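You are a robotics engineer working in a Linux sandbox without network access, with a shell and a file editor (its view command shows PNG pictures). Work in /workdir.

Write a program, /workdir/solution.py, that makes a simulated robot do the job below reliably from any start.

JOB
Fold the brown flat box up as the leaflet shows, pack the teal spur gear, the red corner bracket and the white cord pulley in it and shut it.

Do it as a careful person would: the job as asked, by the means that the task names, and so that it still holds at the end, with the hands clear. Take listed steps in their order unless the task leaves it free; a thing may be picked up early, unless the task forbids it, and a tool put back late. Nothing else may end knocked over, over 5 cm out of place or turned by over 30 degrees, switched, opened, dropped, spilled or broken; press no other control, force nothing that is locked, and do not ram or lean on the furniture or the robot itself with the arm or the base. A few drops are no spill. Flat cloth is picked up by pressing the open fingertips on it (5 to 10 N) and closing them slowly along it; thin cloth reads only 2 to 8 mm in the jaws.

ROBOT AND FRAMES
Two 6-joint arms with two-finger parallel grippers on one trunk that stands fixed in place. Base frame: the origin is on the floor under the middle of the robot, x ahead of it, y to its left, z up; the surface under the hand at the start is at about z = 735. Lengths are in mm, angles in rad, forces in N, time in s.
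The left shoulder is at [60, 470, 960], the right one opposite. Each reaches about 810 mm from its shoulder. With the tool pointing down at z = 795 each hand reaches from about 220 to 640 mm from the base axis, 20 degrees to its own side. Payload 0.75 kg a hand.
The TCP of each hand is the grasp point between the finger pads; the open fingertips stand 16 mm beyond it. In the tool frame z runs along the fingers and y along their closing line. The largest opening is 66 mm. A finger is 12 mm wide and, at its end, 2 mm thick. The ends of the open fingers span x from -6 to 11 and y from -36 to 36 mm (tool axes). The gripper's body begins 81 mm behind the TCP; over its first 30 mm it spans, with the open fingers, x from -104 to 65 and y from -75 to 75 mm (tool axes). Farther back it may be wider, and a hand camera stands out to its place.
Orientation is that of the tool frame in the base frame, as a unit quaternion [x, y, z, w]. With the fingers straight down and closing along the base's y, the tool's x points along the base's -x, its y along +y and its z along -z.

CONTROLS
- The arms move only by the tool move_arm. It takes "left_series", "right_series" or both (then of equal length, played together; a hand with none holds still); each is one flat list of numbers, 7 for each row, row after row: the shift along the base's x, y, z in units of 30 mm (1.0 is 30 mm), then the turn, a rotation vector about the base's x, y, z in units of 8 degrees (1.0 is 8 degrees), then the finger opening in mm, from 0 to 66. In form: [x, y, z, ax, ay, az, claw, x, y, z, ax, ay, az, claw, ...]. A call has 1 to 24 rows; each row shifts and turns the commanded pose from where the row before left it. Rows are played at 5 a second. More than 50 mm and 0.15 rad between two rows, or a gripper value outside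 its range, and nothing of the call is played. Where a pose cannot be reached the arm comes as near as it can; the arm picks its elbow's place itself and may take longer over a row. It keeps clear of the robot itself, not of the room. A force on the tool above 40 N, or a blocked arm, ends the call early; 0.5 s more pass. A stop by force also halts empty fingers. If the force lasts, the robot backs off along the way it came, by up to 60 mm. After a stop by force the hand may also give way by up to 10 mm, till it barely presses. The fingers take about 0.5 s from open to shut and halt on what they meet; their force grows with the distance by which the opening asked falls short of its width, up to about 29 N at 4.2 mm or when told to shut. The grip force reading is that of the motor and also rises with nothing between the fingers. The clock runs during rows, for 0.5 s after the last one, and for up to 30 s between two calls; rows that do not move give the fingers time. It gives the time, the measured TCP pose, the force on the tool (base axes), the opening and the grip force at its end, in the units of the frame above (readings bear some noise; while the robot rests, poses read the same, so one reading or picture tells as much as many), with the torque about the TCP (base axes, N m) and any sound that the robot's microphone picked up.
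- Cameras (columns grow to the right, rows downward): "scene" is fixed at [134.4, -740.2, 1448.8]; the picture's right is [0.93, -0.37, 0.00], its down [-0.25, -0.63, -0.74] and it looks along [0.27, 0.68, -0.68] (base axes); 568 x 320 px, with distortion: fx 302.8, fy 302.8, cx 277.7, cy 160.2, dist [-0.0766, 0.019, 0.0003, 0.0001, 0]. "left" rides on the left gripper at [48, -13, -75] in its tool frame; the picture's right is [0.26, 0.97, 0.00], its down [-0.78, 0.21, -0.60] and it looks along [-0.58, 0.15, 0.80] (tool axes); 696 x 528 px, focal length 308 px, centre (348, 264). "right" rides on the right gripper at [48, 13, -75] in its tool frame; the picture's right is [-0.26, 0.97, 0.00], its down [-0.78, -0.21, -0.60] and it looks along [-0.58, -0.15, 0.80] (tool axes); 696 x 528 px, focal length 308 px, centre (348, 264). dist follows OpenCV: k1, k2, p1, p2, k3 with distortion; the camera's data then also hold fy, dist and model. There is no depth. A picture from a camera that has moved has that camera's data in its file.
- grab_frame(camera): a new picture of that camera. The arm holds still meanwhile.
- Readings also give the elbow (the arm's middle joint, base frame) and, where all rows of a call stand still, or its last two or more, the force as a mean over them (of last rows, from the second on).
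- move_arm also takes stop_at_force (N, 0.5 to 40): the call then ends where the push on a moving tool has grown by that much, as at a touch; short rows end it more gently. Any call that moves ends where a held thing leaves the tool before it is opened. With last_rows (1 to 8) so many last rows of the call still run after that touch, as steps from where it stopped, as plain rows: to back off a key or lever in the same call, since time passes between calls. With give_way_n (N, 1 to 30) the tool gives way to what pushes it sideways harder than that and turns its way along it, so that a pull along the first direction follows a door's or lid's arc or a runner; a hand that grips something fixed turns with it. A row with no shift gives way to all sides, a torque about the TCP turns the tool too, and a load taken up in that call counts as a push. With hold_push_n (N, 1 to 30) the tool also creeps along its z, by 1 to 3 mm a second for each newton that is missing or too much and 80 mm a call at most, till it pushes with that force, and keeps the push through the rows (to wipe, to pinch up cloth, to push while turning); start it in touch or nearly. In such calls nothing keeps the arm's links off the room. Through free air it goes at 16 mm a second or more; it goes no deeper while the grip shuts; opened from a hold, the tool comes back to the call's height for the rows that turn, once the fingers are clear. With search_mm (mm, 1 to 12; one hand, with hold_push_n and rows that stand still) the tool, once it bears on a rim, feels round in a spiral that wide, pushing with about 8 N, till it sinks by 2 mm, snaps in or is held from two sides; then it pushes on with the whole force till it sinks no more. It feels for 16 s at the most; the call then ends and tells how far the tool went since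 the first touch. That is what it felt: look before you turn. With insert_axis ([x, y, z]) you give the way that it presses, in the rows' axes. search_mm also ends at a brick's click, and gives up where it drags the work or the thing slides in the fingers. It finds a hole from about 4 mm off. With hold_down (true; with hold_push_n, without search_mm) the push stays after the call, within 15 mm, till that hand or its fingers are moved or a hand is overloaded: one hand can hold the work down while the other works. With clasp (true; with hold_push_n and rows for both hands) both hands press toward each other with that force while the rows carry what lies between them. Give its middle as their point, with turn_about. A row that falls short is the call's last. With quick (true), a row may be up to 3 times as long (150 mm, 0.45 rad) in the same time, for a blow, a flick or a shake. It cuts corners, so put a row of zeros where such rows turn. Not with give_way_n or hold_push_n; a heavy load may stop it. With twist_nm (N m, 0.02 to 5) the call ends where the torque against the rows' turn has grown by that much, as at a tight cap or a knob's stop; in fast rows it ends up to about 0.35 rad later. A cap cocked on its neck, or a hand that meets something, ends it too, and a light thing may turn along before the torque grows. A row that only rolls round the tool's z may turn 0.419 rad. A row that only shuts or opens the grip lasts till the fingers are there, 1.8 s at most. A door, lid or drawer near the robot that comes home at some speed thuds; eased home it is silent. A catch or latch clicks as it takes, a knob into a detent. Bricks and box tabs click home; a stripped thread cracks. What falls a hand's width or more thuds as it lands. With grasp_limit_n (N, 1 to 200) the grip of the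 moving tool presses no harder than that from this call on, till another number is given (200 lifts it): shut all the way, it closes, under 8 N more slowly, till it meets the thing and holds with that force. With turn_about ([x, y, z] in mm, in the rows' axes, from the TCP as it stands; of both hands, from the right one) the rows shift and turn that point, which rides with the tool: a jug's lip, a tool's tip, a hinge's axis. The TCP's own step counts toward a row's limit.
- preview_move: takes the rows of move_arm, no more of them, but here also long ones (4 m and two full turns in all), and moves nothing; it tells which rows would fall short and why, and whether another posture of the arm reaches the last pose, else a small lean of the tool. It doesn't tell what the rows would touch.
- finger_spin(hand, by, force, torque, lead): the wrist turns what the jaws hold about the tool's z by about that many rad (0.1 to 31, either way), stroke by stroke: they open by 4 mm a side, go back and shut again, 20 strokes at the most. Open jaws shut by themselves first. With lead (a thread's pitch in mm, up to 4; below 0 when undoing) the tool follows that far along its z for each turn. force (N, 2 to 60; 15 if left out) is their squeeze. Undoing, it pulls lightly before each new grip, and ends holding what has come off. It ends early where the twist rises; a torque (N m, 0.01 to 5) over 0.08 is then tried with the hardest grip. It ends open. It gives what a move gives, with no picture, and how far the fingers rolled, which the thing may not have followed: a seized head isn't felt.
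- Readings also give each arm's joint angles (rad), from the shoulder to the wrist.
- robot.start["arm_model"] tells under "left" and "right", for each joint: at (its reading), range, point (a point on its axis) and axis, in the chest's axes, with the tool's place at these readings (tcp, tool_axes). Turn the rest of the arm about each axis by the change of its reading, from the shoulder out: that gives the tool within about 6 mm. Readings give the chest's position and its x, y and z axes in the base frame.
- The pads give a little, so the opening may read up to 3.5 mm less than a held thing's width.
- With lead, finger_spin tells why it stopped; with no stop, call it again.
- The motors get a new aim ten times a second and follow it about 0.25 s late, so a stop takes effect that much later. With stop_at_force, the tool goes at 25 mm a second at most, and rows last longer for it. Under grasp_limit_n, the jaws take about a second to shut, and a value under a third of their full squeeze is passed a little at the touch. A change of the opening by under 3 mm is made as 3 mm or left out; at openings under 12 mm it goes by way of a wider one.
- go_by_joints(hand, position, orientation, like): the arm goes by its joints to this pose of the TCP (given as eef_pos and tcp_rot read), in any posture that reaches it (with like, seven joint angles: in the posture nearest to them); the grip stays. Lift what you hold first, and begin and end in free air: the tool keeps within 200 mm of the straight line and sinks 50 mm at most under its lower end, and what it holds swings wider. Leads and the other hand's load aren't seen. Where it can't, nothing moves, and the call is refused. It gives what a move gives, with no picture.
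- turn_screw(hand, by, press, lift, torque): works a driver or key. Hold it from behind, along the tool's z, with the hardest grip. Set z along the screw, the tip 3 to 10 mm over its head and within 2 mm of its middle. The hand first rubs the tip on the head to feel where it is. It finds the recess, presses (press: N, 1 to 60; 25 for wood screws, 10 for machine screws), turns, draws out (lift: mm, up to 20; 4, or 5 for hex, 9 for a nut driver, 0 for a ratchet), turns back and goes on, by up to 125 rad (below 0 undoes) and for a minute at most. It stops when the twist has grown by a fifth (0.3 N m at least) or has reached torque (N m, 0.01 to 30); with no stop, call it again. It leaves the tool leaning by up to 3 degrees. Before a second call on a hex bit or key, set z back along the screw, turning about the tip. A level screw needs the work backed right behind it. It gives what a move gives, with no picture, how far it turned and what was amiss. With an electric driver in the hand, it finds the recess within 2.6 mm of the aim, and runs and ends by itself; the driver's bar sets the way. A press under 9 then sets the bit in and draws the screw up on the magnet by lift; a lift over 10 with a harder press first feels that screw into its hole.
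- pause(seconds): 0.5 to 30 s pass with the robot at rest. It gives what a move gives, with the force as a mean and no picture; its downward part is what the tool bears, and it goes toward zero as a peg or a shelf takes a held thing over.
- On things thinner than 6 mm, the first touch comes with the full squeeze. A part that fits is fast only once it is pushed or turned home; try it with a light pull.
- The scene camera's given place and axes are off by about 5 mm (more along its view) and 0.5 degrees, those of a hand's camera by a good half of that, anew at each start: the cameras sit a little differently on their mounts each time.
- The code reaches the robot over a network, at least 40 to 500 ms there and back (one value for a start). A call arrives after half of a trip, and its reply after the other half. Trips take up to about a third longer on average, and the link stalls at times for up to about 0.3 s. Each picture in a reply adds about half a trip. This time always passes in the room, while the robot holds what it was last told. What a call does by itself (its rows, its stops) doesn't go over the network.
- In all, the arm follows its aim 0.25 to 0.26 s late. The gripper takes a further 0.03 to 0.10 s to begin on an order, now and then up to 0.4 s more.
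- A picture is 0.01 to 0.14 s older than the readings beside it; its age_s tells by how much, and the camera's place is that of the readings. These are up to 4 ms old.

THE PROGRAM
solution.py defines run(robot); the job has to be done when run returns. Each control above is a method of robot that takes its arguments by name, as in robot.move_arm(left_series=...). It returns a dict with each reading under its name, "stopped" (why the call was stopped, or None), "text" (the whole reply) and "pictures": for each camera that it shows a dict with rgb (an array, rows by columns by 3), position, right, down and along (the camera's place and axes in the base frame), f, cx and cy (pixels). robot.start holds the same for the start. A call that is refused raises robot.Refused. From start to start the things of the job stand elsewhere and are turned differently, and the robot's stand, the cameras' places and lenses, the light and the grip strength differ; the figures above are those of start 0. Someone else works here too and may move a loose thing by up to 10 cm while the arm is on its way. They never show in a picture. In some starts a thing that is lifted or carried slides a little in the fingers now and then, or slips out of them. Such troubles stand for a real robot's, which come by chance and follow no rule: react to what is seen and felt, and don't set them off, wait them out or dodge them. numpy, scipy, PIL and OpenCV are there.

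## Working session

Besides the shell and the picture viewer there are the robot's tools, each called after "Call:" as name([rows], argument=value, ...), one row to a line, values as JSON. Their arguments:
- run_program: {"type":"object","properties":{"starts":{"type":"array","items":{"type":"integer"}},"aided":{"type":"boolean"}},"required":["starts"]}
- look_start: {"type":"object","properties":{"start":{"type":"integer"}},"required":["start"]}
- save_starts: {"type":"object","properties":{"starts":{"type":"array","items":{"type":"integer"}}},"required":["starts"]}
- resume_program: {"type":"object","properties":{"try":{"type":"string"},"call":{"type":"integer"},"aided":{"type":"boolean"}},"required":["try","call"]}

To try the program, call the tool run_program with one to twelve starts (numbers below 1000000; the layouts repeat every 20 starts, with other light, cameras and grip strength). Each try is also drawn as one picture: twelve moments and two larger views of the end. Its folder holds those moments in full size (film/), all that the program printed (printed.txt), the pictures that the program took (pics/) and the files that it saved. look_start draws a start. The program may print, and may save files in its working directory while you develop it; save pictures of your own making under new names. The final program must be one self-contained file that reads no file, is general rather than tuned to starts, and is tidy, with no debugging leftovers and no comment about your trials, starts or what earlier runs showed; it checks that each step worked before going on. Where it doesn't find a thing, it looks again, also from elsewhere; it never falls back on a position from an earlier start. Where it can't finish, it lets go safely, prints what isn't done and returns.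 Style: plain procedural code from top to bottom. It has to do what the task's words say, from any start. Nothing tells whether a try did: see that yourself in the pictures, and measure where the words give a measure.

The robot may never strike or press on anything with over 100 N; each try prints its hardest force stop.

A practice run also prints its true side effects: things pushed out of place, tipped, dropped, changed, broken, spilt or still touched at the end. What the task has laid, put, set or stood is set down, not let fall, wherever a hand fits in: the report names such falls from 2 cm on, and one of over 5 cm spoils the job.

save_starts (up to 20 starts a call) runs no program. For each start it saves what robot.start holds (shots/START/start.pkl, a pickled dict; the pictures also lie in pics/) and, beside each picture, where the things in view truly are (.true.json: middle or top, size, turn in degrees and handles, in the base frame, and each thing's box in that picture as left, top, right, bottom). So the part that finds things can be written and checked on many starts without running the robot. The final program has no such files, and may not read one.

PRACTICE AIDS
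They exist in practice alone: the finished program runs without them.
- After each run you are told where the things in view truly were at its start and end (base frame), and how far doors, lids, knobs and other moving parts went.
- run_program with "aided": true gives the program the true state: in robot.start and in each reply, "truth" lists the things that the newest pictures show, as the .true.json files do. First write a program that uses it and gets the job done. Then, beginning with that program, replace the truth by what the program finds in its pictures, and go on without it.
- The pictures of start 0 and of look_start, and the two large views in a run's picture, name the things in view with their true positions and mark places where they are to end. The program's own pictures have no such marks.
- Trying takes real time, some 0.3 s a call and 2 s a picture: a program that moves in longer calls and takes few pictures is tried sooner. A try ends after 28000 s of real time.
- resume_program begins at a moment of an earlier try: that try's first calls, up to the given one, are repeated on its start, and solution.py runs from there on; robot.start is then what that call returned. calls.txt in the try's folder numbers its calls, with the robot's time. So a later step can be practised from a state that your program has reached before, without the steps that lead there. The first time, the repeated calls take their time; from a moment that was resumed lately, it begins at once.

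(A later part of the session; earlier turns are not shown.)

```bash
cd /workdir
cat > dev/v.sh <<'E'
#!/bin/bash
# usage: v.sh run_dir from_step to_step  -> compact debug log
sed -n "/#### STEP $2 /,/checkpoint s$3 /p" /workdir/runs/$1/dbg.txt | grep -v 'lag miss' | sed -E 's/(FS|NS|FFE|FBE|NFE|NBE)(8[4-9]|9[0-2])\?? ?//g; s/\.0\b//g' | cut -c1-${4:-190}
E
chmod +x dev/v.sh; for s in 6 13 0; do echo "=== $s"; dev/v.sh 045_start$s 5 5; done
```

```text
=== 6
#### STEP 5 roll the front wall in t 736.6 real 731
look left True 272 313 E[363.4,-14.9,0.1 ] T[364,-20,0 ]
land l 1.8,165.8,2.5 e -1.8,-1.1,0.1 F17 r 1.7,-44.1,5.2 e -1.7,0.1,-1.2 F33 T[365,-19,0 ]
raised l 1.8,159.1,32.3 e -1.8,-3.7,1.8 F14 r 2.1,-44.2,4.9 e -2.1,0.2,-0.9 F35 T[365,-19,0 FW2 WT14 IW14]
lifted l 0.4,172.8,33.4 e -0.4,-0.2,1.7 F11 T[365,-19,0 ]
((0, 45), 0) l 39.9,173.9,27.2 e 5.1,10.8,-2 F5 r 2.4,-43.7,4.9 e -2.4,-0.3,-0.9 F33 T[365,-18,0 ]
((90, 45), 0) l 38.7,56.4,80.4 e 6.3,3.5,6.6 F12 r 2.5,-43,5.3 e -2.5,-1,-1.3 F31 T[366,-18,0 ]
((90, 80), 61.9) l 39.6,74.4,43.8 e 5.4,-0.1,9.5 F11 r 2.7,-42.8,5.3 e -2.7,-1.2,-1.3 F32 T[366,-18,0 ]
((90, 155), 28.9) l 36.6,69.4,2.8 e 8.4,3.9,9.6 F5 r 2.7,-42.6,5.3 e -2.7,-1.4,-1.3 F30 T[366,-18,0 FFE94 ]
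('shut', 2) l 36.5,81.8,4 e 8.5,1.2,5 F10 T[366,-17,0 FFE94 ]
TROUBLE roll_front_wall () the front wall is not between the fingers T[366,-17,0 FFE94 ]
  scan front wall 90 -> -12 13381
  scan front wall 90 -> -12 13362
look left False 223 337 E[363.4,-14.9,0.1 FW90 WT90 IW90] T[367,-24,-1 ]
look left False 72 260 E[363.4,-14.9,0.1 FW90 WT90 IW90] T[367,-24,-1 ]
  scan front wall 90 -> 32 2510
look right False 61 231 E[363.4,-14.9,0.1 FW90 WT90 IW90] T[367,-24,-1 ]
  scan front wall 90 -> -8 12532
  scan front wall 90 -> -8 12499
look left False 81 274 E[363.4,-14.9,0.1 FW90 WT90 IW90] T[367,-24,-1 ]
EXC Traceback (most recent call last):
  File "solution.py", line 1590, in steps
    try: ok=step()
            ~~~~^^
  File "solution.py", line 1469, in front_wall_in
    look('left', 'front wall', y=40)
    ~~~~^^^^^^^^^^^^^^^^^^^^^^^^^^^^
  File "solution.py", line 894, in look
    raise LookupError('the box is not to be found')
LookupError: the box is not to be found

#### RESULT 5 False E[363.4,-14.9,0.1 FW90 WT90 IW90] T[367,-24,-1 ]
== checkpoint s5 call 318
=== 13
#### STEP 5 roll the front wall in t 629.1 real 649
look left True 299 315 E[369.5,-17.3,-1.2 ] T[370,-14,-1 ]
land l 1.2,164.6,3.7 e -1.2,0.1,-0.6 F10 r 3.2,-41.6,4.6 e -3.2,-2.4,-0.6 F29 T[370,-14,-1 ]
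raised l 1.4,157.3,34.3 e -1.4,-2,0.2 F13 r 3.1,-41.6,4.7 e -3.1,-2.4,-0.7 F31 T[370,-14,-1 FW4 WT14 IW14]
lifted l 1.6,171.1,38.6 e -1.6,1.5,-1.4 F11 T[370,-14,-1 ]
((0, 45), 0) l 42.4,174.7,30 e 2.6,10,-4.2 F7 r 3.3,-41.5,4.7 e -3.3,-2.5,-0.7 F27 T[370,-14,-1 ]
((90, 45), 0) l 36,55.4,83.2 e 9,4.5,4.4 F13 r 3.3,-41.4,4.7 e -3.3,-2.6,-0.7 F30 T[370,-14,-1 ]
((90, 80), 62.1) l 40.1,72.8,46.6 e 4.9,1.6,7.2 F11 r 3.4,-41.3,4.7 e -3.4,-2.7,-0.7 F27 T[370,-13,-1 ]
((90, 155), 29.3) l 35.7,67.3,3.4 e 9.3,6.1,9.6 F9 r 3.4,-41.3,4.6 e -3.4,-2.7,-0.6 F27 T[370,-13,-1 FFE94 ]
('shut', 2.1) l 36.6,81.2,7.1 e 8.4,1.8,1.9 F13 T[371,-13,-1 FFE93 ]
TROUBLE roll_front_wall () the front wall is not between the fingers T[371,-13,-1 FFE93 ]
  scan front wall 90 -> -12 12401
  scan front wall 90 -> -12 12396
look left False 230 345 E[369.5,-17.3,-1.2 FW90 WT90 IW90] T[372,-16,-2 ]
look left False 50 213 E[369.5,-17.3,-1.2 FW90 WT90 IW90] T[372,-16,-2 ]
  scan front wall 90 -> 32 2610
look right False 76 241 E[369.5,-17.3,-1.2 FW90 WT90 IW90] T[372,-16,-2 ]
  scan front wall 90 -> -8 12125
  scan front wall 90 -> -8 12128
look left False 91 286 E[369.5,-17.3,-1.2 FW90 WT90 IW90] T[372,-16,-2 ]
EXC Traceback (most recent call last):
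  File "solution.py", line 1590, in steps
    try: ok=step()
            ~~~~^^
  File "solution.py", line 1469, in front_wall_in
    look('left', 'front wall', y=40)
    ~~~~^^^^^^^^^^^^^^^^^^^^^^^^^^^^
  File "solution.py", line 894, in look
    raise LookupError('the box is not to be found')
LookupError: the box is not to be found

#### RESULT 5 False E[369.5,-17.3,-1.2 FW90 WT90 IW90] T[372,-16,-2 ]
== checkpoint s5 call 306
=== 0
#### STEP 5 roll the front wall in t 591.9 real 613
look left True 235 306 E[365.6,-14.9,-0.4 NFE83 ] T[365,-14,-1 ]
land l 0.1,166,3.1 e -0.1,-1.3,0.2 F16 r 1.6,-41.3,5.4 e -1.6,-2.7,-1.4 F33 T[366,-13,0 ]
raised l 1,155.5,36.3 e -1,-0.2,-1.5 F15 r 1.7,-41.4,5.3 e -1.7,-2.6,-1.3 F33 T[366,-13,0 WT18 IW19]
lifted l -0.4,171.3,41.8 e 0.4,1.4,-2.6 F11 T[366,-13,0 WT4 IW5]
((0, 45), 0) l 47,190.4,28.5 e -2,-5.7,-2.6 F15 r 2.1,-41.6,5.4 e -2.1,-2.4,-1.4 F32 T[367,-13,-1 WT19 IW21]
((90, 45), 0) l 45.7,57.1,86.4 e -0.7,2.8,1.4 F12 r 2.2,-41.5,5.5 e -2.2,-2.5,-1.5 F31 T[367,-13,-1 FW91 WT27 IW21]
((90, 80), 62.7) l 41.8,69,53.6 e 3.2,5.3,0.4 F11 r 2.3,-41.4,5.5 e -2.3,-2.6,-1.5 F32 T[367,-13,-1 FW89 WT55 IW27]
  ! 264 stopped in row 15 (left hand): the held thing left the tool; the commanded pose is now the measured one stopped in row 15 (left hand): the held thing left the tool; the commanded pos
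  take over left 2.6,-6.1,16.3
  take over right 6.2,5.2,5.8
  ! 265 stopped in row 1 (left hand): the held thing left the tool; the commanded pose is now the measured one stopped in row 1 (left hand): the held thing left the tool; the commanded pose 
  take over left 2.6,-6.1,16.3
  take over right 6.2,5.2,5.8
((90, 155), 28.3) l 43.8,74.4,8.7 e 1.2,-1.1,4.6 F15 r 2.2,-41.3,5.4 e -2.2,-2.7,-1.4 F21 T[367,-13,-1 FW89 WT64 IW95]
('shut', 8.4) l 44.1,82.6,7.6 e 0.9,0.4,1.4 F15 T[367,-14,-1 FW90 WT67 IW113]
('press', 0, 8.4) l 44.3,85.5,6.6 e 0.7,-2.5,2.4 F10 r -63.5,78.5,60.3 e 1.5,-0.5,-3.3 F11 T[367,-12,-1 FW90 WT64 IW115]
('press', 8, 8.4) l 44.8,86.2,6.7 e 0.2,-3.2,2.3 F10 r -63,79.5,60 e 1,-1.5,-3 F13 T[368,-11,-1 FW90 WT65 IW115]
('press', 14, 8.4) l 44.8,86.5,6.6 e 0.2,-3.5,2.4 F10 r -63,79.7,59.9 e 1,-1.7,-2.9 F19 T[368,-11,-1 FW90 WT65 IW115]
('press', 18, 8.4) l 44.8,86.7,6.5 e 0.2,-3.7,2.5 F8 r -62.9,79.9,59.8 e 0.9,-1.9,-2.8 F24 T[368,-11,-1 FW90 WT65 IW115]
('press', 21, 8.4) l 44.7,86.9,6.5 e 0.3,-3.9,2.5 F9 r -62.9,79.9,59.8 e 0.9,-1.9,-2.8 F27 T[368,-11,-1 FW90 WT66 IW114]
('press', 24, 8.4) l 44.7,87,6.5 e 0.3,-4,2.5 F8 r -63,79.9,59.7 e 1,-1.9,-2.7 F32 T[368,-11,-1 FW90 WT67 IW113]
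('press', 27, 8.4) l 44.7,87.2,6.5 e 0.3,-4.2,2.5 F8 r -62.9,79.9,59.6 e 0.9,-1.9,-2.6 F34 T[368,-11,-1 FW90 WT68 IW112]
open l 44.8,82.5,6 e 0.2,-1.5,3 F13 r -63,81.3,60.4 e 1,-3.3,-3.4 F7 T[368,-10,-1 FW89 WT64 IW93]
('again', 8) r -63,82.8,61.2 e 1,-4.8,-4.2 F12 T[370,-8,1 FW88 WT54 IW72]
('again', 12) r -62.9,82.2,60.6 e 0.9,-4.2,-3.6 F16 T[370,-8,1 FW88 WT60 IW72]
('again', 16) r -62.9,82,59.9 e 0.9,-4,-2.9 F22 T[370,-8,1 FW88 WT66 IW71]
('again', 19) r -62.8,81.7,59.2 e 0.8,-3.7,-2.2 F24 T[370,-8,1 FW88 WT74 IW69]
CL front wall
  scan front wall 90 -> 52 6201
look left False 127 256 E[365.5,-15.3,-0.4 NFE83 FW90 WT90 IW90] T[370,-8,1 FW52 WT41 IW69]
look left False 165 247 E[365.5,-15.3,-0.4 NFE83 FW90 WT90 IW90] T[370,-8,1 FW52 WT41 IW69]
look right False 94 207 E[365.5,-15.3,-0.4 NFE83 FW90 WT90 IW90] T[370,-8,1 FW52 WT41 IW69]
  scan front wall 90 -> 48 6845
look left True 200 264 E[369.9,-11.5,1 NFE83 FW50 WT90 IW90] T[370,-8,1 FW52 WT41 IW69]
land l -0.4,155.1,4.9 e 0.4,9.5,-1.6 F6 r 0.1,-42.3,5.6 e -0.1,-1.7,-1.6 F39 T[371,-7,1 FW74 WT41 IW69]
raised l -7.5,134.6,39.2 e 7.5,20.7,-4.5 F7 r 0.5,-40.8,5.5 e -0.5,-3.2,-1.5 F32 T[372,-6,1 FW85 WT41 IW69]
lifted l 0.3,170.1,65.3 e -0.3,2.6,-3.2 F9 T[372,-5,1 FW52 WT41 IW69]
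((0, 45), 0) l 43.1,173.6,33.5 e 1.9,11.1,-7.5 F6 r 0.7,-40.4,5.5 e -0.7,-3.6,-1.5 F32 T[372,-5,1 FW52 WT41 IW69]
((90, 45), 0) l 37.3,53.9,83 e 7.7,6,4.8 F11 r 0.9,-40.3,5.5 e -0.9,-3.7,-1.5 F32 T[372,-5,1 FW52 WT41 IW69]
((90, 80), 62.1) l 40.6,69.2,66.1 e 4.4,5.1,-12.1 F38 r 1.4,-40.6,5.4 e -1.4,-3.4,-1.4 F31 T[372,-5,1 FFE99 NFE100 FW41 WT47 IW78]
  ! 315 stopped in row 10 (left hand): the force on the tool passed its limit at 40 N (the readings are from after the stop); the commanded pose is now the measured one stopped in row 10 (le
  take over left 3.4,-8.3,21.6
  take over right 6.6,6.4,6.2
TROUBLE roll_front_wall () stopped in row 10 (left hand): the force on the tool passed its limit at 40 N (the readings are from after the stop); the commanded pose is now the measured one T[
look left False 210 307 E[369.9,-11.5,1 NFE83 FW50 WT90 IW90] T[373,-10,0 FW43 WT41 IW69]
look left True 146 187 E[372.6,-5.9,-0.1 NFE83 FW49 WT90 IW90] T[373,-10,0 FW43 WT41 IW69]
land l 0.9,156.1,5.5 e -0.9,8.5,-2.3 F9 r 0.2,-40.3,5.6 e -0.2,-3.7,-1.6 F29 T[375,-9,0 FW62 WT44 IW69]
raised l -7.8,132.9,38.2 e 7.8,22.5,-3.6 F6 r 0.3,-40,5.5 e -0.3,-4,-1.5 F29 T[375,-8,0 FW78 WT41 IW69]
lifted l 1.2,172.1,61.8 e -1.2,0.5,-0.7 F11 T[375,-8,0 FW52 WT41 IW69]
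((0, 45), 0) l 43.9,175.6,28.9 e 1.1,9.1,-3.1 F6 r 0.3,-39.9,5.6 e -0.3,-4.1,-1.6 F28 T[375,-8,0 FW52 WT41 IW69]
((90, 45), 0) l 37.6,55,82 e 7.4,4.9,5.6 F12 r 0.4,-39.8,5.6 e -0.4,-4.2,-1.6 F27 T[375,-8,0 FW52 WT41 IW69]
((90, 80), 62.7) l 40.5,72.9,61.4 e 4.5,1.4,-7.6 F33 r 1,-40.1,5.5 e -1,-3.9,-1.5 F28 T[375,-9,0 FW35 WT57 IW69]
  ! 340 stopped in row 11 (left hand): the force on the tool passed its limit at 43 N (the readings are from after the stop); the commanded pose is now the measured one stopped in row 11 (le
  take over left 5.7,-11.6,25.8
  take over right 6.4,8.5,9.5
TROUBLE roll_front_wall () stopped in row 11 (left hand): the force on the tool passed its limit at 43 N (the readings are from after the stop); the commanded pose is now the measured one T[
look left False 200 304 E[372.6,-5.9,-0.1 NFE83 FW49 WT90 IW90] T[377,-16,-1 FW41 WT41 IW69]
look left False 130 206 E[372.6,-5.9,-0.1 NFE83 FW49 WT90 IW90] T[377,-16,-1 FW41 WT41 IW69]
look right False 117 177 E[372.6,-5.9,-0.1 NFE83 FW49 WT90 IW90] T[377,-16,-1 FW41 WT41 IW69]
look left True 172 238 E[375,-9.6,-1.4 NFE83 FW48 WT90 IW90] T[377,-16,-1 FW41 WT41 IW69]
#### RESULT 5 False E[375,-9.6,-1.4 NFE83 FW48 WT90 IW90] T[377,-16,-1 FW41 WT41 IW69]
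== checkpoint s5 call 357
```

```bash
cd /workdir && dev/v.sh 045_start8 0 9 170
```

```text
#### STEP 0 find the flat box t 0 real 0
#### RESULT 0 True E[498.1,-9.1,6.5 ] T[497,-9,6 ]
== checkpoint s0 call 44
#### STEP 1 lay it where both hands reach its sides t 67.9 real 60
edge 250
in way ['teal spur gear'] brac 291.8,160 2 T[291, 161, 743] | gear 295.5,-22.7 7 T[295, -21, 743] | pull 663,177.4 2 T[663, 177, 743]
('down', 'teal spur gear', 14) l -203.3,10.6,1.5 e 1.9,-2.4,2.5 F6 T[497,-9,6 ]
('gripped', 45.6) l -202.7,10.2,1.6 e 1.3,-1.9,2.4 F8 T[497,-9,6 ]
spot teal spur gear 295,235,735
('set', 'teal spur gear', True, 45.6) l -177.2,266.6,2 e 3,-1.2,2 F6 T[497,-9,6 ]
in way [] brac 292,159.9 2 T[291, 161, 743] | gear 293,235.7 0 T[293, 238, 743] | pull 663.7,177.6 2 T[663, 177, 743]
look right True 200 202 E[497.8,-8.9,6.6 ] T[497,-9,6 ]
slid l -51.6,90.8,3.5 e -2.9,-4.7,-0.1 F10 r -157.4,-265.3,5.4 e -1,3.1,-2.4 F13 T[421,-86,-6 ]
nudged l -52.1,90.8,3.4 e -5.4,-9.4,0.1 F24 r -159.2,-265,5.5 e -0.1,5.9,-2.5 F11 T[420,-86,-6 ]
nudged l -51.8,90.7,3.2 e -8.1,-14,0.2 F28 r -159,-264.9,5.3 e 0.6,8.6,-2.3 F29 T[419,-86,-6 ]
CL slide
look right True 194 195 E[420.5,-86.5,-6 ] T[419,-86,-6 ]
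slid l -2.3,161.4,2.9 e -1.8,-0.3,0.1 F18 r -28,-205.6,5.4 e -2.1,0.7,-2.4 F14 T[410,-90,-9 ]
nudged l -4.6,161.2,3.2 e -1.3,-0.2,-0.2 F14 r -31,-205.9,5.6 e -1.1,1.6,-2.6 F12 T[408,-90,-9 ]
nudged l -4.7,161.2,3.2 e -0.7,-0.3,-0.2 F8 r -31,-205.9,5.4 e -0.2,2.6,-2.4 F21 T[408,-90,-9 ]
CL slide
look right True 189 192 E[408.4,-90.9,-9 ] T[407,-90,-9 ]
#### RESULT 1 True E[408.4,-90.9,-9 ] T[407,-90,-9 ]
== checkpoint s1 call 106
#### STEP 2 fold the sides up t 198.2 real 182
land r 110.5,-46.8,6.2 e 1.2,-1.2,-0.9 F21 l -44.3,-30.5,4.3 e -0.7,0.5,1.3 F28 T[407,-91,-9 ]
raised r 104.9,-49,27.4 e 2.5,1,-0.5 F23 l -45.4,-30.7,4.1 e 0.4,0.7,1.5 F29 T[406,-92,-10 FS23]
lifted r 119.9,-48.8,30.1 e -0.3,0.8,0.2 F17 T[406,-92,-10 FS8]
CL lift far side
60 r 92.9,-67.5,43.6 e 1.5,-2.5,-2.8 F18 l -45.7,-31.2,4.2 e 0.7,1.2,1.4 F28 T[406,-92,-10 FS57]
('over', 190, np.float64(5.3)) r 45.6,-68.3,31.7 e -3,-1.7,-4.4 F13 T[406,-92,-10 FS138 FFE-6 FBE-6]
('over', 240, np.float64(4.9)) r 45.1,-68.7,31.5 e -2.4,-1.3,-4.3 F7 T[406,-92,-10 FS139 FFE-9 FBE-9]
('over', 290, np.float64(3.7)) r 44,-68.6,30.7 e -1.3,-1.4,-3.5 F8 T[406,-92,-10 FS141 FFE-12 FBE-12]
('over', 340, np.float64(3.2)) r 43.7,-68.6,30.3 e -1,-1.4,-3.1 F13 T[406,-92,-10 FS142 FFE-15 FBE-15]
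('over', 387, np.float64(2.6)) r 43.2,-68.4,29.9 e -0.6,-1.6,-2.7 F14 T[406,-92,-10 FS142 FFE-16 FBE-16]
('over', 426, np.float64(1.4)) r 42.5,-68.8,28.9 e 0.1,-1.2,-1.7 F10 T[406,-92,-10 FS144 FFE-20 FBE-20]
('over', 447, np.float64(1)) r 42.2,-68.9,28.6 e 0.4,-1.1,-1.4 F10 T[406,-92,-10 FS144 FFE-22 FBE-22]
('over', 461, np.float64(0.6)) r 41.9,-68.7,28.4 e 0.8,-1.3,-1.2 F11 T[406,-92,-10 FS145 FFE-23 FBE-23]
('over', 461, np.float64(0.5)) r 41.8,-68.7,28.3 e 0.9,-1.3,-1.1 F11 T[406,-92,-10 FS145 FFE-24 FBE-24]
('over', 461, np.float64(0.2)) r 41.6,-68.9,28.2 e 1.1,-1.1,-0.9 F11 T[406,-92,-10 FS145 FFE-25 FBE-25]
('over', 461, np.float64(0)) r 41.4,-68.9,28.1 e 1.3,-1.1,-0.8 F11 T[406,-92,-10 FS146 FFE-26 FBE-26]
folded r 87.3,-71.8,45.6 e -0.1,1.8,-1.1 F13 T[406,-92,-10 FFE-11 FBE-10]
CL push far side
look right True 198 216 E[407.2,-93.2,-9.9 FFE-11 FBE-10] T[406,-93,-10 FFE-11 FBE-10]
land l -110.3,47.7,3.1 e -1.3,0.3,0.4 F13 r 41.5,32.5,7 e -1.5,-2.5,-1.4 F30 T[407,-92,-10 FFE-11 FBE-10]
raised l -107.3,47.9,20.1 e -0.1,0.1,5 F14 r 41.5,32.5,7 e -1.5,-2.5,-1.4 F30 T[407,-92,-10 NS18 FFE-11 FBE-10]
lifted l -117.9,47.8,22.3 e -1.8,0.2,0.7 F16 T[407,-92,-10 NS4 FFE-11 FBE-10]
CL lift near side
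60 l -102.2,69.8,35.7 e 7.8,0.2,3.3 F10 r 43.2,31.6,7.1 e -3.2,-1.6,-1.5 F30 T[408,-93,-10 NS42 FFE-11 FBE-10]
('over', 190, np.float64(3.4)) l -45.4,67.6,27.8 e 2.8,2.4,-2.3 F21 T[409,-93,-10 NS139 FFE-11 FBE-10 NFE-8 NBE-8]
('over', 240, np.float64(2.5)) l -44.6,67.3,27.1 e 1.9,2.7,-1.7 F19 T[409,-93,-10 NS141 FFE-11 FBE-10 NFE-12 NBE-12]
('over', 277, np.float64(1.2)) l -43.9,67.5,26.1 e 1.2,2.5,-0.6 F20 T[409,-93,-10 NS142 FFE-11 FBE-10 NFE-15 NBE-15]
('over', 295, np.float64(0.8)) l -43.6,67.4,25.8 e 0.9,2.6,-0.3 F21 T[409,-93,-10 NS142 FFE-11 FBE-10 NFE-17 NBE-17]
('over', 307, np.float64(0.6)) l -43.5,67.5,25.7 e 0.8,2.5,-0.2 F20 T[409,-93,-10 NS143 FFE-11 FBE-10 NFE-18 NBE-18]
('over', 307, np.float64(0.5)) l -43.4,67.4,25.6 e 0.7,2.6,-0.1 F13 T[409,-93,-10 NS143 FFE-11 FBE-10 NFE-18 NBE-18]
('over', 307, np.float64(0.6)) l -43.4,67.3,25.7 e 0.7,2.7,-0.2 F12 T[409,-93,-10 NS143 FFE-11 FBE-10 NFE-18 NBE-18]
('over', 307, np.float64(0.5)) l -43.4,67.3,25.6 e 0.7,2.7,-0.1 F12 T[409,-93,-10 NS143 FFE-11 FBE-10 NFE-19 NBE-19]
folded l -86,69.8,44.1 e -1.2,0.2,-1.4 F16 T[409,-93,-10 FFE-11 FBE-10 NFE-7 NBE-6]
CL push near side
look right True 188 211 E[410.7,-92.8,-10.2 NS82 FFE-11 FBE-10 NFE-12 NBE-7] T[409,-92,-10 FFE-11 FBE-10 NFE-7 NBE-6]
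#### RESULT 2 True E[410.7,-92.8,-10.2 NS82 FFE-11 FBE-10 NFE-12 NBE-7] T[409,-92,-10 FFE-11? FBE-10 NFE-7 NBE-6]
== checkpoint s2 call 159
#### STEP 3 lay it where both hands reach its ends t 320.9 real 304
in way ['red corner bracket'] brac 291.9,160.1 2 T[291, 161, 743] | gear 293,236 1 T[293, 238, 743] | pull 663.5,177.4 1 T[663, 177, 743]
('down', 'red corner bracket', 14) l -161.4,233.5,2.8 e 0.9,-2.6,1.2 F3 T[409,-92,-10 FFE-11 FBE-10? NFE-7 NBE-6]
('gripped', 55.1) l -161.1,232.8,2.7 e 0.6,-1.8,1.3 F4 T[409,-92,-10 FFE-11 FBE-10? NFE-7 NBE-6]
spot red corner bracket 455,255,735
('set', 'red corner bracket', True, 55.1) l -21.7,351.1,2.9 e 3.4,-1,1.1 F10 T[409,-92,-10 FFE-11 FBE-10? NFE-7 NBE-6]
in way [] brac 451.7,258.2 4 T[450, 258, 743] | gear 293.1,235.7 1 T[293, 238, 743] | pull 663.4,177.7 2 T[663, 177, 743]
look left True 241 268 E[411,-93.4,-10.3 NS82 FFE-11 FBE-10 NFE-6 NBE-7] T[409,-92,-10 FFE-11 FBE-10? NFE-7 NBE-6]
slid l -94.3,230.9,2.9 e 1.4,0.2,0.1 F12 r -21,-131.4,5.5 e -6.7,4.6,-2.5 F23 T[374,-24,-2 FFE-10 FBE-10 NFE-7 NBE-6]
nudged l -94.2,232.1,3 e 2.6,-0.8,-0 F17 r -21.7,-130.4,5.5 e -12.8,8.2,-2.5 F20 T[374,-23,-2 FFE-10 FBE-10 NFE-7 NBE-6]
nudged l -94.1,232.3,2.8 e 3.7,-1.9,0.2 F27 r -22.2,-130.1,5.5 e -18.2,11.4,-2.5 F17 T[373,-22,-2 FFE-10 FBE-10 NFE-7 NBE-6]
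CL slide
look left True 214 238 E[374.4,-23.1,-1.8 NS82 FFE-11 FBE-10 NFE-6 NBE-7] T[373,-22,-2 FFE-10 FBE-10 NFE-7 NBE-6]
slid l -17.2,172.7,3.2 e -0.8,-0.6,-0.2 F13 r -7.1,-193.6,5.3 e -1.6,0.1,-2.3 F25 T[363,-15,0 FFE-10 FBE-10 NFE-7 NBE-6]
nudged l -17.3,172.7,3.1 e -1.6,-1.3,-0.1 F11 r -7,-193.4,5.3 e -3.2,-0,-2.3 F17 T[363,-14,0 FFE-10 FBE-10 NFE-7 NBE-6]
nudged l -17.6,173.5,3.4 e -2.1,-2.8,-0.4 F12 r -7.4,-193.1,5.6 e -4.4,-0.4,-2.6 F10 T[363,-14,0 FFE-10 FBE-10 NFE-7 NBE-6]
CL slide
look left True 201 226 E[363.7,-14.2,-0.1 NS82 FFE-11 FBE-10 NFE-6 NBE-7] T[362,-13,0 FFE-10 FBE-10 NFE-7 NBE-6]
#### RESULT 3 True E[363.7,-14.2,-0.1 NS82 FFE-11 FBE-10 NFE-6 NBE-7] T[362,-13,0 FFE-10 FBE-10 NFE-7 NBE-6]
== checkpoint s3 call 221
#### STEP 4 fold the ears in t 450 real 433
look left True 271 294 E[363.4,-14.3,-0.1 NS82 FFE-11 FBE-10 NFE-6 NBE-7] T[362,-13,0 FFE-10 FBE-10? NFE-7 NBE-6]
('pinched', 1.9) l 102.3,123.4,32.1 e -0,-1.1,2 F9 T[362,-13,0 FFE-11 FBE-10 NFE-7? NBE-6]
over l 73,49.3,36.1 e 0.1,0.8,0.9 F13 T[362,-13,0 FFE147 FBE-10 NFE-7? NBE-6]
bent l 59.4,84.8,79.4 e -0.3,0.5,-0.9 F4 T[362,-13,0 FBE-10 NFE-7? NBE-6]
CL far front ear
('pinched', 1.9) l -100.6,124.5,33.1 e 0.1,-1.8,1 F7 T[362,-13,0 NS82 FBE-10 NFE-7 NBE-6]
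over l -73.4,48.5,37.5 e -1.2,1.6,0.1 F6 T[362,-13,0 NS82 FBE-10 NFE147 NBE-6]
bent l -61.7,84.9,80.1 e -0.6,0.4,-0.4 F5 T[362,-13,0 NS82 FBE-10 NBE-6]
CL near front ear
look left True 284 320 E[363.6,-14.1,-0.1 NS82 FBE-10 NBE-7] T[362,-13,0 NS82 FBE-10? NBE-6]
look right True 202 223 E[363.9,-14.4,-0.2 NS82 FBE-10 NBE-7] T[362,-13,0 NS82 FBE-10 NBE-6]
('pinched', 1.9) r 100.2,-122.4,32.6 e 1.9,0,1.5 F10 T[362,-13,0 NS82? FBE-10 NBE-6]
over r 71.4,-47.8,35.8 e 1.8,-2.3,1.2 F11 T[362,-13,0 NS82 FBE148 NBE-6]
bent r 59.6,-83.7,80.2 e -0.2,-1.7,-1.6 F5 T[363,-13,0 NS82? NBE-6]
CL far back ear
('pinched', 1.9) r -101.9,-124.5,32.1 e 1.1,1.8,2 F3 T[363,-13,0 NS82 NBE-7]
over r -73.4,-46.5,38.2 e -1.2,-3.5,-0.6 F6 T[363,-13,0 NS82 NBE146]
bent r -61,-84.4,80.3 e -1.3,-1,-0.6 F5 T[363,-13,0 NS82 ]
CL near back ear
look right True 207 241 E[363.4,-14,-0.1 NS82 ] T[362,-13,0 NS82 ]
#### RESULT 4 True E[363.4,-14,-0.1 NS82 ] T[362,-13,0 NS82? ]
== checkpoint s4 call 279
#### STEP 5 roll the front wall in t 623.7 real 642
look left True 292 323 E[363.3,-14,0.1 NS82 ] T[362,-13,0 NS82 ]
land l 0.7,166.1,3.3 e -0.7,-1.4,0.1 F11 r 2.8,-41.6,5.6 e -2.8,-2.4,-1.6 F33 T[363,-11,0 NS82 ]
raised l 1,158.3,33.1 e -1,-3,1.7 F14 r 2.8,-41.7,5.6 e -2.8,-2.3,-1.6 F32 T[363,-11,0 NS82 WT16 IW15]
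lifted l -0.2,172.4,35.7 e 0.2,0.2,0.3 F10 T[363,-11,0 NS82 WT2]
((0, 45), 0) l 48.5,198.1,23.7 e -3.5,-13.4,2.3 F16 r 3.1,-41.8,5.5 e -3.1,-2.2,-1.5 F32 T[363,-11,0 NS82 WT13 IW10]
((90, 45), 0) l 42.9,56.7,87.3 e 2.1,3.2,0.5 F10 r 3.5,-41.5,5.4 e -3.5,-2.5,-1.4 F30 T[364,-11,0 NS82 FW78 WT55 IW12]
((90, 80), 62.3) l 39.4,69.7,51.9 e 5.6,4.7,2.1 F10 r 3.5,-41.3,5.4 e -3.5,-2.7,-1.4 F32 T[364,-11,0 FW83 WT72 IW17]
  ! 296 stopped in row 15 (left hand): the held thing left the tool; the commanded pose is now the measured one stopped in row 15 (left hand): the held thing left the too
  take over left 2.7,-4.5,13.3
  take over right 5,5.5,8.8
((90, 155), 28.9) l 43.9,74.9,10.3 e 1.1,-1.6,3 F8 r 3.4,-41.9,5.6 e -3.4,-2.1,-1.6 F22 T[364,-11,0 FW90 WT97 IW59]
('shut', 8.4) l 45.1,84.2,11 e -0.1,-1.2,-2 F5 T[364,-12,-1 FW90 WT72 IW109]
('press', 0, 8.7) l 47.5,83.5,13.4 e -2.5,-0.5,-4.4 F9 r -61,76.9,58 e -1,1.1,-1 F16 T[363,-11,-1 tilt1 FW90 WT73 IW107]
('press', 8, 8.7) l 47.4,83.9,13.3 e -2.4,-0.9,-4.3 F8 r -59.7,78,57.5 e -2.3,-0,-0.5 F19 T[363,-11,-1 tilt1 FW90 WT75 IW105 BW-2]
('press', 14, 8.7) l 47.6,84.4,12.9 e -2.6,-1.4,-3.9 F7 r -59.5,79,57 e -2.5,-1,0 F19 T[363,-11,-1 tilt2 FW90 WT80 IW101 BW-2]
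  ! 307 None heard: click, click
('press', 18, 8.7) l 47.6,84.5,12.7 e -2.6,-1.5,-3.7 F6 r -59.6,78.2,56.6 e -2.4,-0.2,0.4 F23 T[363,-11,-1 tilt1 FW90 WT80 IW100]
open l 46.5,84.2,6.4 e -1.5,-3.2,2.6 F11 r -59.4,78.2,57.1 e -2.6,-0.2,-0.1 F7 T[363,-10,-1 tilt1 FW90 WT81 IW98]
('again', 8) r -59.5,78.6,56.8 e -2.5,-0.6,0.2 F12 T[363,-10,-1 tilt1 FW90 WT81 IW98]
('again', 12) r -59.5,78,56.4 e -2.5,-0,0.6 F18 T[363,-10,-1 FW90 WT83 IW96]
('again', 16) r -59.5,78.5,56.1 e -2.5,-0.5,0.9 F21 T[363,-10,-1 FW90 WT86 IW93]
('again', 19) r -59.5,78.2,55.6 e -2.5,-0.2,1.4 F23 T[363,-10,-1 FW90 WT90 IW90]
CL front wall
look left True 231 312 E[362.7,-10.5,-0.8 NS82 FW90 WT90 IW90] T[363,-9,-1 FW90 WT90 IW89]
#### RESULT 5 True E[362.7,-10.5,-0.8 NS82 FW90 WT90 IW90] T[363,-9,-1 FW90 WT90 IW89]
== checkpoint s5 call 320
#### STEP 6 raise the lid t 723.5 real 757
look right True 228 268 E[360.7,-11.4,-0.4 NS82 NFE83 FW90 WT90 IW90] T[363,-9,-1 FW90? WT90 IW89?]
land r 0.3,-312.8,6.8 e -0.3,-1.4,-1.8 F10 l -1.7,9.7,2.8 e 1.7,0.3,0.8 F22 T[363,-9,-1 FW90 WT90 IW89]
raised r -2.2,-265.9,131.8 e 2.2,-7.1,-2 F4 l -1.6,9.8,2.8 e 1.6,0.2,0.8 F23 T[363,-9,-1 FW90 WT90 IW89 L11?]
set r -1.2,-321.1,135.7 e 1.2,-1.1,-1 F9 l -1.6,9.6,2.7 e 1.6,0.4,0.9 F23 T[363,-9,-1 FW90 WT90 IW89 L11?]
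under r 10.5,-324.5,39.1 e -10.5,25.8,1.9 F21 l -0.5,11.9,2.7 e 0.5,-1.9,1 F26 T[364,-7,-1 FW90 WT90 IW89 L2]
('pinched', 0) r -2.7,-285.3,126.1 e 2.7,0.7,0.4 F5 l -0.4,11.7,2.7 e 0.4,-1.7,1 F25 T[364,-7,-1 FW90 WT90 IW89 L2?]
TROUBLE raise_lid () the flap is not between the fingers T[364,-7,-1 FW90 WT90 IW89 L2?]
look right True 209 266 E[361.7,-6,0.4 NS82 NFE82 FW89 WT91 IW90] T[364,-3,-1 FW90? WT90 IW89? L2]
land r -0.6,-310.3,6.9 e 0.6,-3.8,-2.1 F7 l -0.2,8,2.9 e 0.2,2,0.8 F19 T[364,-2,-1 FW90 WT90 IW89]
raised r 1.2,-271.2,131.4 e -1.2,-1.8,-1.7 F6 l -0.2,8,2.9 e 0.2,2,0.8 F20 T[364,-2,-1 FW90 WT90 IW89 L27 FL3]
set r 1.3,-320.5,135.7 e -1.3,-1.6,-1.4 F10 l -0.2,8.1,2.9 e 0.2,1.9,0.8 F20 T[364,-2,-1 FW90 WT90 IW89 L27?]
under r -0.5,-299.2,44 e 0.5,0.5,-3 F4 l -0.2,8,2.9 e 0.2,2,0.8 F19 T[364,-2,-1 FW90 WT90 IW89 L8]
('pinched', 1.9) r 0.2,-285,125.9 e -0.2,0.4,0.7 F5 l -0.3,8,2.9 e 0.3,2,0.8 F19 T[364,-2,-1 FW90 WT90 IW89 BW13? L24]
('lid', 39) r 1.2,-243.1,179.1 e -1.2,-1.4,-0.2 F9 l -0.3,7.7,2.9 e 0.3,2.3,0.8 F20 T[364,-3,-1 FW90 WT90 IW89 BW33 L24?]
('lid', 56) r 1.1,-185.8,217.7 e -1.1,0.1,-0.3 F10 l -0.7,7.6,2.9 e 0.7,2.4,0.8 F17 T[364,-3,-1 FW90 WT90 IW89 BW49 L24?]
('lid', 90) r 4.2,-49.8,238.6 e -4.2,1.8,-2.7 F16 l -0.8,7.5,2.9 e 0.8,2.5,0.8 F18 T[364,-3,-1 FW90 WT90 IW89 BW83 L24?]
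up r 4,-48.6,238.8 e -4,0.6,-2.9 F13 l -0.9,7.6,2.9 e 0.9,2.4,0.8 F18 T[364,-3,-1 FW90 WT90 IW89 BW85 L24?]
rest r -19.5,-233.3,236.5 e 0.5,-0.5,1.5 F7 l -0.7,7.5,2.8 e 0.7,2.5,0.9 F19 T[364,-3,-1 FW90 WT90 IW89 BW37 L24?]
CL raise lid
  scan back wall 38 -> 32 11708
look right True 282 304 E[361.5,-3.1,-0.1 NS82 NFE82 FW89 WT91 IW90 BW34 L12] T[363,-3,-1 FW90 WT90 IW89 BW37 L10]
#### RESULT 6 True E[361.5,-3.1,-0.1 NS82 NFE82 FW89 WT91 IW90 BW34 L12] T[363,-3,-1 FW90 WT90 IW89 BW37 L10]
== checkpoint s6 call 368
#### STEP 7 fold the wings and the flap in t 864.6 real 903
('pinched', 1.9) r 124,-220,125.7 e -3,0.4,-0.5 F8 T[364,-3,-1 FW90 WT90 IW89 BW36 L10?]
over r 65.7,-198.8,145.8 e -0.4,-0.2,-1.2 F5 T[364,-3,-1 FW90 WT90 IW89 BW35 L10 FW125 FL-11]
bent r 96.8,-222.4,178.2 e -1.2,-0.2,-0.8 F7 T[364,-3,-1 FW90 WT90 IW89 BW35 L10? FW73]
CL far wing
astride r 77,-207.9,132.6 e -0.6,-1.1,-0.2 F11 T[364,-3,-1 FW90 WT90 IW89 BW39 L10 FW73]
('squeezed', 46, 1) r 68.1,-206.8,135.4 e -2.4,-1.4,-2.3 F13 T[364,-4,-1 FW90 WT90 IW89 BW40 L10 FW115]
('squeezed', 12.2, 2.4) r 59,-214.9,128.2 e -3.4,-0.4,-1.8 F11 T[364,-4,-1 FW90 WT90 IW89 BW37 L9 FW164]
held r 58.1,-215.3,128.4 e -2.5,0.1,-2 F8 T[363,-4,-1 FW90 WT90 IW89 BW37 L9 FW164]
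wing r 98.2,-289.9,187.1 e -1.5,-1.4,-1.8 F5 T[363,-4,-1 FW90 WT90 IW89 BW37 L10? FW98?]
CL far wing
look right True 240 288 E[363.1,-3.7,-0.2 NS82 NFE83 FW89 WT92 IW90 BW34 L12 FW95] T[364,-5,-1 FW90 WT90 IW89 BW37 L10 FW97]
('pinched', 1.9) r -120.1,-218.9,125.6 e -0.9,-0.3,-0.2 F4 T[364,-6,-1 FW90 WT90 IW89 BW36 L10 FW97?]
over r -69.2,-201.2,143.9 e 3.8,2.5,1 F15 T[365,-6,-1 FW90 WT90 IW89 BW39 L6 FW97? NW124 FL-28]
bent r -97.4,-221.3,176.4 e 1.7,-0.8,1.3 F5 T[365,-6,-1 FW90 WT90 IW89 BW37 L7? FW97? NW73 FL-13]
CL near wing
astride r -75.5,-210.1,132.2 e -1,1.5,0.6 F6 T[365,-6,-1 FW90 WT90 IW89 BW41 L10 FW97? NW73 FL-13]
('squeezed', 45.2, 0.9) r -68.5,-206,134 e 2.8,-1.9,-0.6 F10 T[365,-6,-1 FW90 WT90 IW89 BW40 L11 FW97? NW119 FL-9]
('squeezed', 14.1, 2.1) r -59.6,-213.1,126 e 4,-1.9,0.8 F6 T[365,-6,-1 FW90 WT90 IW89 BW36 L10 FW97? NW161 FL-7]
held r -58.2,-213.9,125.9 e 2.6,-1,0.9 F6 T[366,-6,-1 FW90 WT90 IW89 BW37 L10 FW97? NW164 FL-7]
wing r -95.1,-290.4,186.6 e -1.6,-0.4,-0.7 F5 T[366,-7,-1 FW90 WT90 IW89 BW38 L10? FW97? NW97? FL-7]
CL near wing
look right True 230 302 E[364,-8.2,0.7 NS82 NFE83 FW89 WT92 IW90 BW34 L12 FW95 NW98] T[366,-7,0 FW90 WT90 IW89 BW37 L10 FW97 NW97 FL-7]
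('pinched', 1.9) r 3.1,-259.1,169.4 e -3.1,-0.7,-1.2 F4 T[366,-9,0 FW90 WT90 IW89 BW36 L10 FW97? NW97?]
over r 3.7,-222.7,166.2 e -3.7,0.3,-2 F7 T[366,-9,-1 FW90 WT90? IW89 BW34 L13 FW97 NW97 FL98]
bent r -12.3,-228.2,213.6 e -0.1,0,-2.3 F5 T[366,-9,-1 FW90 WT90 IW89 BW36 L10? FW97? NW97? FL56]
CL flap
look right True 250 284 E[364.3,-9.2,-0 NS82 NFE83 FW89 WT93 IW90 BW34 L13 FW95 NW98 FL53] T[366,-9,-1 FW90 WT90 IW89 BW36 L10 FW97 NW97 FL56]
#### RESULT 7 True E[364.3,-9.2,-0 NS82 NFE83 FW89 WT93 IW90 BW34 L13 FW95 NW98 FL53] T[366,-9,-1 FW90 WT90 IW89 BW36 L10 FW97 NW97 FL56]
== checkpoint s7 call 437
#### STEP 8 pack the parts t 1081.2 real 1136
look left False 169 332 E[364.3,-9.2,-0 NS82 NFE83 FW89 WT93 IW90 BW34 L13 FW95 NW98 FL53] T[366,-9,-1 FW90 WT90 IW89 BW36? L10 FW97 NW97 FL56]
look left False 170 270 E[364.3,-9.2,-0 NS82 NFE83 FW89 WT93 IW90 BW34 L13 FW95 NW98 FL53] T[366,-9,-1 FW90 WT90 IW89 BW36? L10 FW97 NW97 FL56]
look right True 205 267 E[364.7,-8.7,0.4 NS82 NFE83 FW89 WT94 IW90 BW34 L13 FW95 NW91 FL53] T[366,-9,-1 FW90? WT90 IW89? BW36 L10 FW97 NW97 FL56]
('down', 'red corner bracket', 14) l 87.1,270.2,3.3 e 0.8,0,0.7 F3 T[366,-9,-1 FW90 WT90 IW89 BW36? L10 FW97 NW97 FL56]
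('gripped', 29.6) l 87.9,271.8,2.1 e -0,-1.5,1.9 F4 T[366,-9,-1 FW90 WT90 IW89 BW36? L10 FW97 NW97 FL56]
('set', 'red corner bracket', True, 29.6) l -2.8,-39.4,4.8 e 2.8,-0.6,2.2 F9 T[366,-9,-1 FW90 WT90 IW89 BW36 L10? FW97? NW97? FL56]
look left False 172 326 E[364.7,-8.7,0.4 NS82 NFE83 FW89 WT94 IW90 BW34 L13 FW95 NW91 FL53] T[368,-9,-1 FW90 WT90 IW89 BW36? L10 FW97 NW97 FL56]
look left False 168 268 E[364.7,-8.7,0.4 NS82 NFE83 FW89 WT94 IW90 BW34 L13 FW95 NW91 FL53] T[368,-9,-1 FW90 WT90 IW89 BW36? L10 FW97 NW97 FL56]
look right True 203 267 E[366.5,-9.1,0.2 NS82 NFE83 FW89 WT94 IW90 BW34 L13 FW95 NW91 FL54] T[368,-9,-1 FW90? WT90 IW89? BW36 L10 FW97 NW97 FL56]
('down', 'teal spur gear', 14) l -73.8,243.5,2.8 e 1.4,0.1,1.2 F4 T[368,-9,-1 FW90 WT90 IW89 BW36? L10 FW97 NW97 FL56]
('gripped', 45.6) l -74.2,244.1,2.3 e 1.8,-0.5,1.7 F5 T[368,-9,-1 FW90 WT90 IW89 BW36? L10 FW97 NW97 FL56]
('set', 'teal spur gear', True, 45.6) l -32.1,16.4,5 e 2.1,-0.4,2 F7 T[368,-9,-1 FW90 WT90 IW89 BW36 L10? FW97? NW97? FL56]
look left False 218 377 E[366.5,-9.1,0.2 NS82 NFE83 FW89 WT94 IW90 BW34 L13 FW95 NW91 FL54] T[369,-9,-1 FW90 WT90 IW89 BW36? L10 FW97 NW97 FL56]
look left False 216 314 E[366.5,-9.1,0.2 NS82 NFE83 FW89 WT94 IW90 BW34 L13 FW95 NW91 FL54] T[369,-9,-1 FW90 WT90 IW89 BW36? L10 FW97 NW97 FL56]
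look right True 206 264 E[367.2,-9.8,0.3 NS82 NFE83 FW89 WT95 IW90 BW34 L13 FW95 NW91 FL54] T[369,-9,-1 FW90? WT90 IW89? BW36 L10 FW97 NW97 FL56]
('down', 'white cord pulley', 26) l 299.2,187.8,3.9 e -2.3,-1.4,0.1 F18 T[369,-9,-1 FW90 WT90 IW89 BW36 L10 FW97 NW97 FL56]
('gripped', 40.7) l 300.7,187.6,4.4 e -3.9,-1.2,-0.4 F16 T[369,-9,-1 FW90 WT90 IW89 BW36 L10 FW97 NW97 FL56]
spot white cord pulley 605,205,735
('set', 'white cord pulley', True, 40.7) l 240.6,214.9,4.2 e -1.8,-1.2,-0.2 F13 T[369,-9,-1 FW90 WT90 IW89 BW36 L10 FW97 NW97 FL56]
('down', 'white cord pulley', 14) l 238.1,216.6,2.2 e 1,-1.2,1.8 F15 T[369,-9,-1 FW90 WT90 IW89 BW36 L10 FW97 NW97 FL56]
('gripped', 40.7) l 240.1,219.1,2.2 e -0.9,-3.7,1.8 F12 T[369,-9,-1 FW90 WT90 IW89 BW36 L10 FW97 NW97 FL56]
('set', 'white cord pulley', True, 40.7) l 31.2,15.4,4.8 e 2.8,0.6,2.2 F5 T[369,-10,-1 FW90 WT90 IW89 BW36 L10? FW97? NW97? FL56]
packed brac 365.4,-49.1 13 T[364, -43, 746] | gear 334.5,6.5 7 T[334, 10, 746] | pull 398.3,4.7 6 T[398, 5, 746] T[369,-10,-1 FW90 WT90 IW89 BW36 L10 FW97 NW97 FL56]
#### RESULT 8 True E[367.2,-9.8,0.3 NS82 NFE83 FW89 WT95 IW90 BW34 L13 FW95 NW91 FL54] T[369,-10,-1 FW90 WT90 IW89 BW36 L10 FW97 NW97 FL56]
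== checkpoint s8 call 515
#### STEP 9 shut the lid t 1247 real 1264
look left False 213 372 E[367.2,-9.8,0.3 NS82 NFE83 FW89 WT95 IW90 BW34 L13 FW95 NW91 FL54] T[369,-10,-1 FW90 WT90 IW89 BW36? L10 FW97 NW97 FL56]
look left False 212 326 E[367.2,-9.8,0.3 NS82 NFE83 FW89 WT95 IW90 BW34 L13 FW95 NW91 FL54] T[369,-10,-1 FW90 WT90 IW89 BW36? L10 FW97 NW97 FL56]
look right True 208 274 E[368.4,-9.3,0.1 NS82 NFE83 FW89 WT96 IW90 BW34 L13 FW95 NW91 FL54] T[369,-10,-1 FW90? WT90 IW89? BW36 L10 FW97 NW97 FL56]
behind r 1.3,-308.2,67.7 e -1.3,1.6,0.7 F6 l 1.1,77.3,55.2 e -1.1,2.7,2.4 F20 T[369,-9,-1 FW90 WT90 IW89 BW36? L10 FW97 NW97 FL56]
upright r -1.2,-86.4,74.6 e 1.2,-0.7,0 F10 l 0.9,77.3,54.9 e -0.9,2.7,2.7 F18 T[370,-8,0 FW90 WT90 IW89 BW90 L25 FW97 NW97 FL56?]
tipped r -1.3,-72.2,65.3 e 1.3,-0.6,0.7 F10 l 0.9,77.3,54.9 e -0.9,2.7,2.7 F16 T[370,-8,0 FW90 WT90 IW89 BW90 L44 FW97 NW97? FL57]
tipped r 1.6,-68.7,51.1 e -1.6,5.2,4.4 F15 l 0.9,77.3,54.9 e -0.9,2.7,2.7 F18 T[370,-8,0 FW90 WT90 IW89 BW90 L62 FW97 NW97? FL57]
eased r -0.3,-71,48.2 e 1.9,2.3,2.9 F7 l 0.9,77.3,54.9 e -0.9,2.7,2.7 F18 T[370,-8,0 FW90 WT90 IW89 BW90 L63 FW97 NW97? FL57]
off r -0.8,-71.6,47.6 e 2.4,2.9,3.5 F7 l 1.3,138.1,78.4 e -1.3,1.9,-0.7 F8 T[370,-7,0 FW90 WT90 IW89 BW90 L63 FW97 NW97? FL57]
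above r -1.3,-72,47.1 e 2.9,3.3,4.1 F5 l -1.4,52.7,153.1 e 1.4,2.7,-1.4 F4 T[370,-7,0 FW90? WT90 IW89 BW90 L64 FW97 NW97 FL57]
taken r -2.1,-73,44.8 e 3.7,4.3,6.4 F3 l 1.3,65.2,102.9 e -1.3,-0.3,0.7 F12 T[370,-7,0 FW90 WT90 IW89 BW90 L69 FW97 NW97? FL57]
braced r 0.3,-68,68.7 e -0.3,-1,0.3 F10 l 1.4,65.4,103 e -1.4,-0.5,0.6 F11 T[370,-7,0 FW90 WT90 IW89 BW90 L69 FW97 NW97? FL57]
('flap', 81, 37.6) r 0.9,-67.6,68.8 e -0.9,-1.5,0.3 F9 l 0.4,61.4,97.4 e -0.4,0.1,2.7 F10 T[369,-7,0 FW90 WT90 IW89 BW90 L71 FW97 NW97? FL84]
('flap', 97, 32.7) r 0.1,-67.6,68.4 e -0.1,-1.5,0.6 F9 l -1.2,56.1,97.9 e 1.2,2.4,0.7 F9 T[368,-5,1 FW90 WT90 IW89 BW88 L72 FW97 NW97? FL105]
('flap', 106, 30) r -0,-67.6,68.3 e 0,-1.5,0.7 F8 l -1.5,53.6,99.7 e 1.5,3.1,-1.5 F8 T[368,-4,1 FW90 WT90 IW89 BW86 L74 FW97 NW97? FL114]
in r -0.1,-66.9,68.5 e 0.1,-2.1,0.6 F7 l -1.6,59.6,69.7 e 1.6,2.9,-2.2 F5 T[368,-4,0 FW90 WT90 IW89 BW87 L84 FW97 NW97? FL118]
freed r -2.3,-64.9,69.2 e 2.3,-4.2,-0.2 F4 l -1.5,80.7,67.3 e 1.5,2,-0.3 F11 T[367,3,0 FW90 WT90 IW89 BW87 L83 FW97 NW97? FL92]
('pressed', 1) r -2.3,-64.6,69.4 e 2.3,-4.5,-0.3 F4 l -0.5,85.3,47.7 e 0.5,0.6,-0.2 F8 T[368,4,0 FW90 WT90 IW89 BW88 L92 FW97 NW97? FL87]
('pressed', 3) r -2.3,-64.5,69.5 e 2.3,-4.6,-0.4 F4 l -0.2,86.1,45.9 e 0.2,-0.2,1.6 F6 T[368,4,0 FW90 WT90 IW89 BW88 L93 FW97 NW97? FL87]
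CL shut
look left True 227 316 E[367,2.2,0.5 NS82 NFE83 NBE81 FW90 WT97 IW91 BW88 L91 FW95 NW91 FL90] T[368,4,0 FW90 WT90 IW89 BW88? L93 FW97 NW96 FL86]
#### RESULT 9 True E[367,2.2,0.5 NS82 NFE83 NBE81 FW90 WT97 IW91 BW88 L91 FW95 NW91 FL90] T[368,4,0 FW90 WT90 IW89 BW88 L93 FW97? NW96 FL86]
== checkpoint s9 call 549
```

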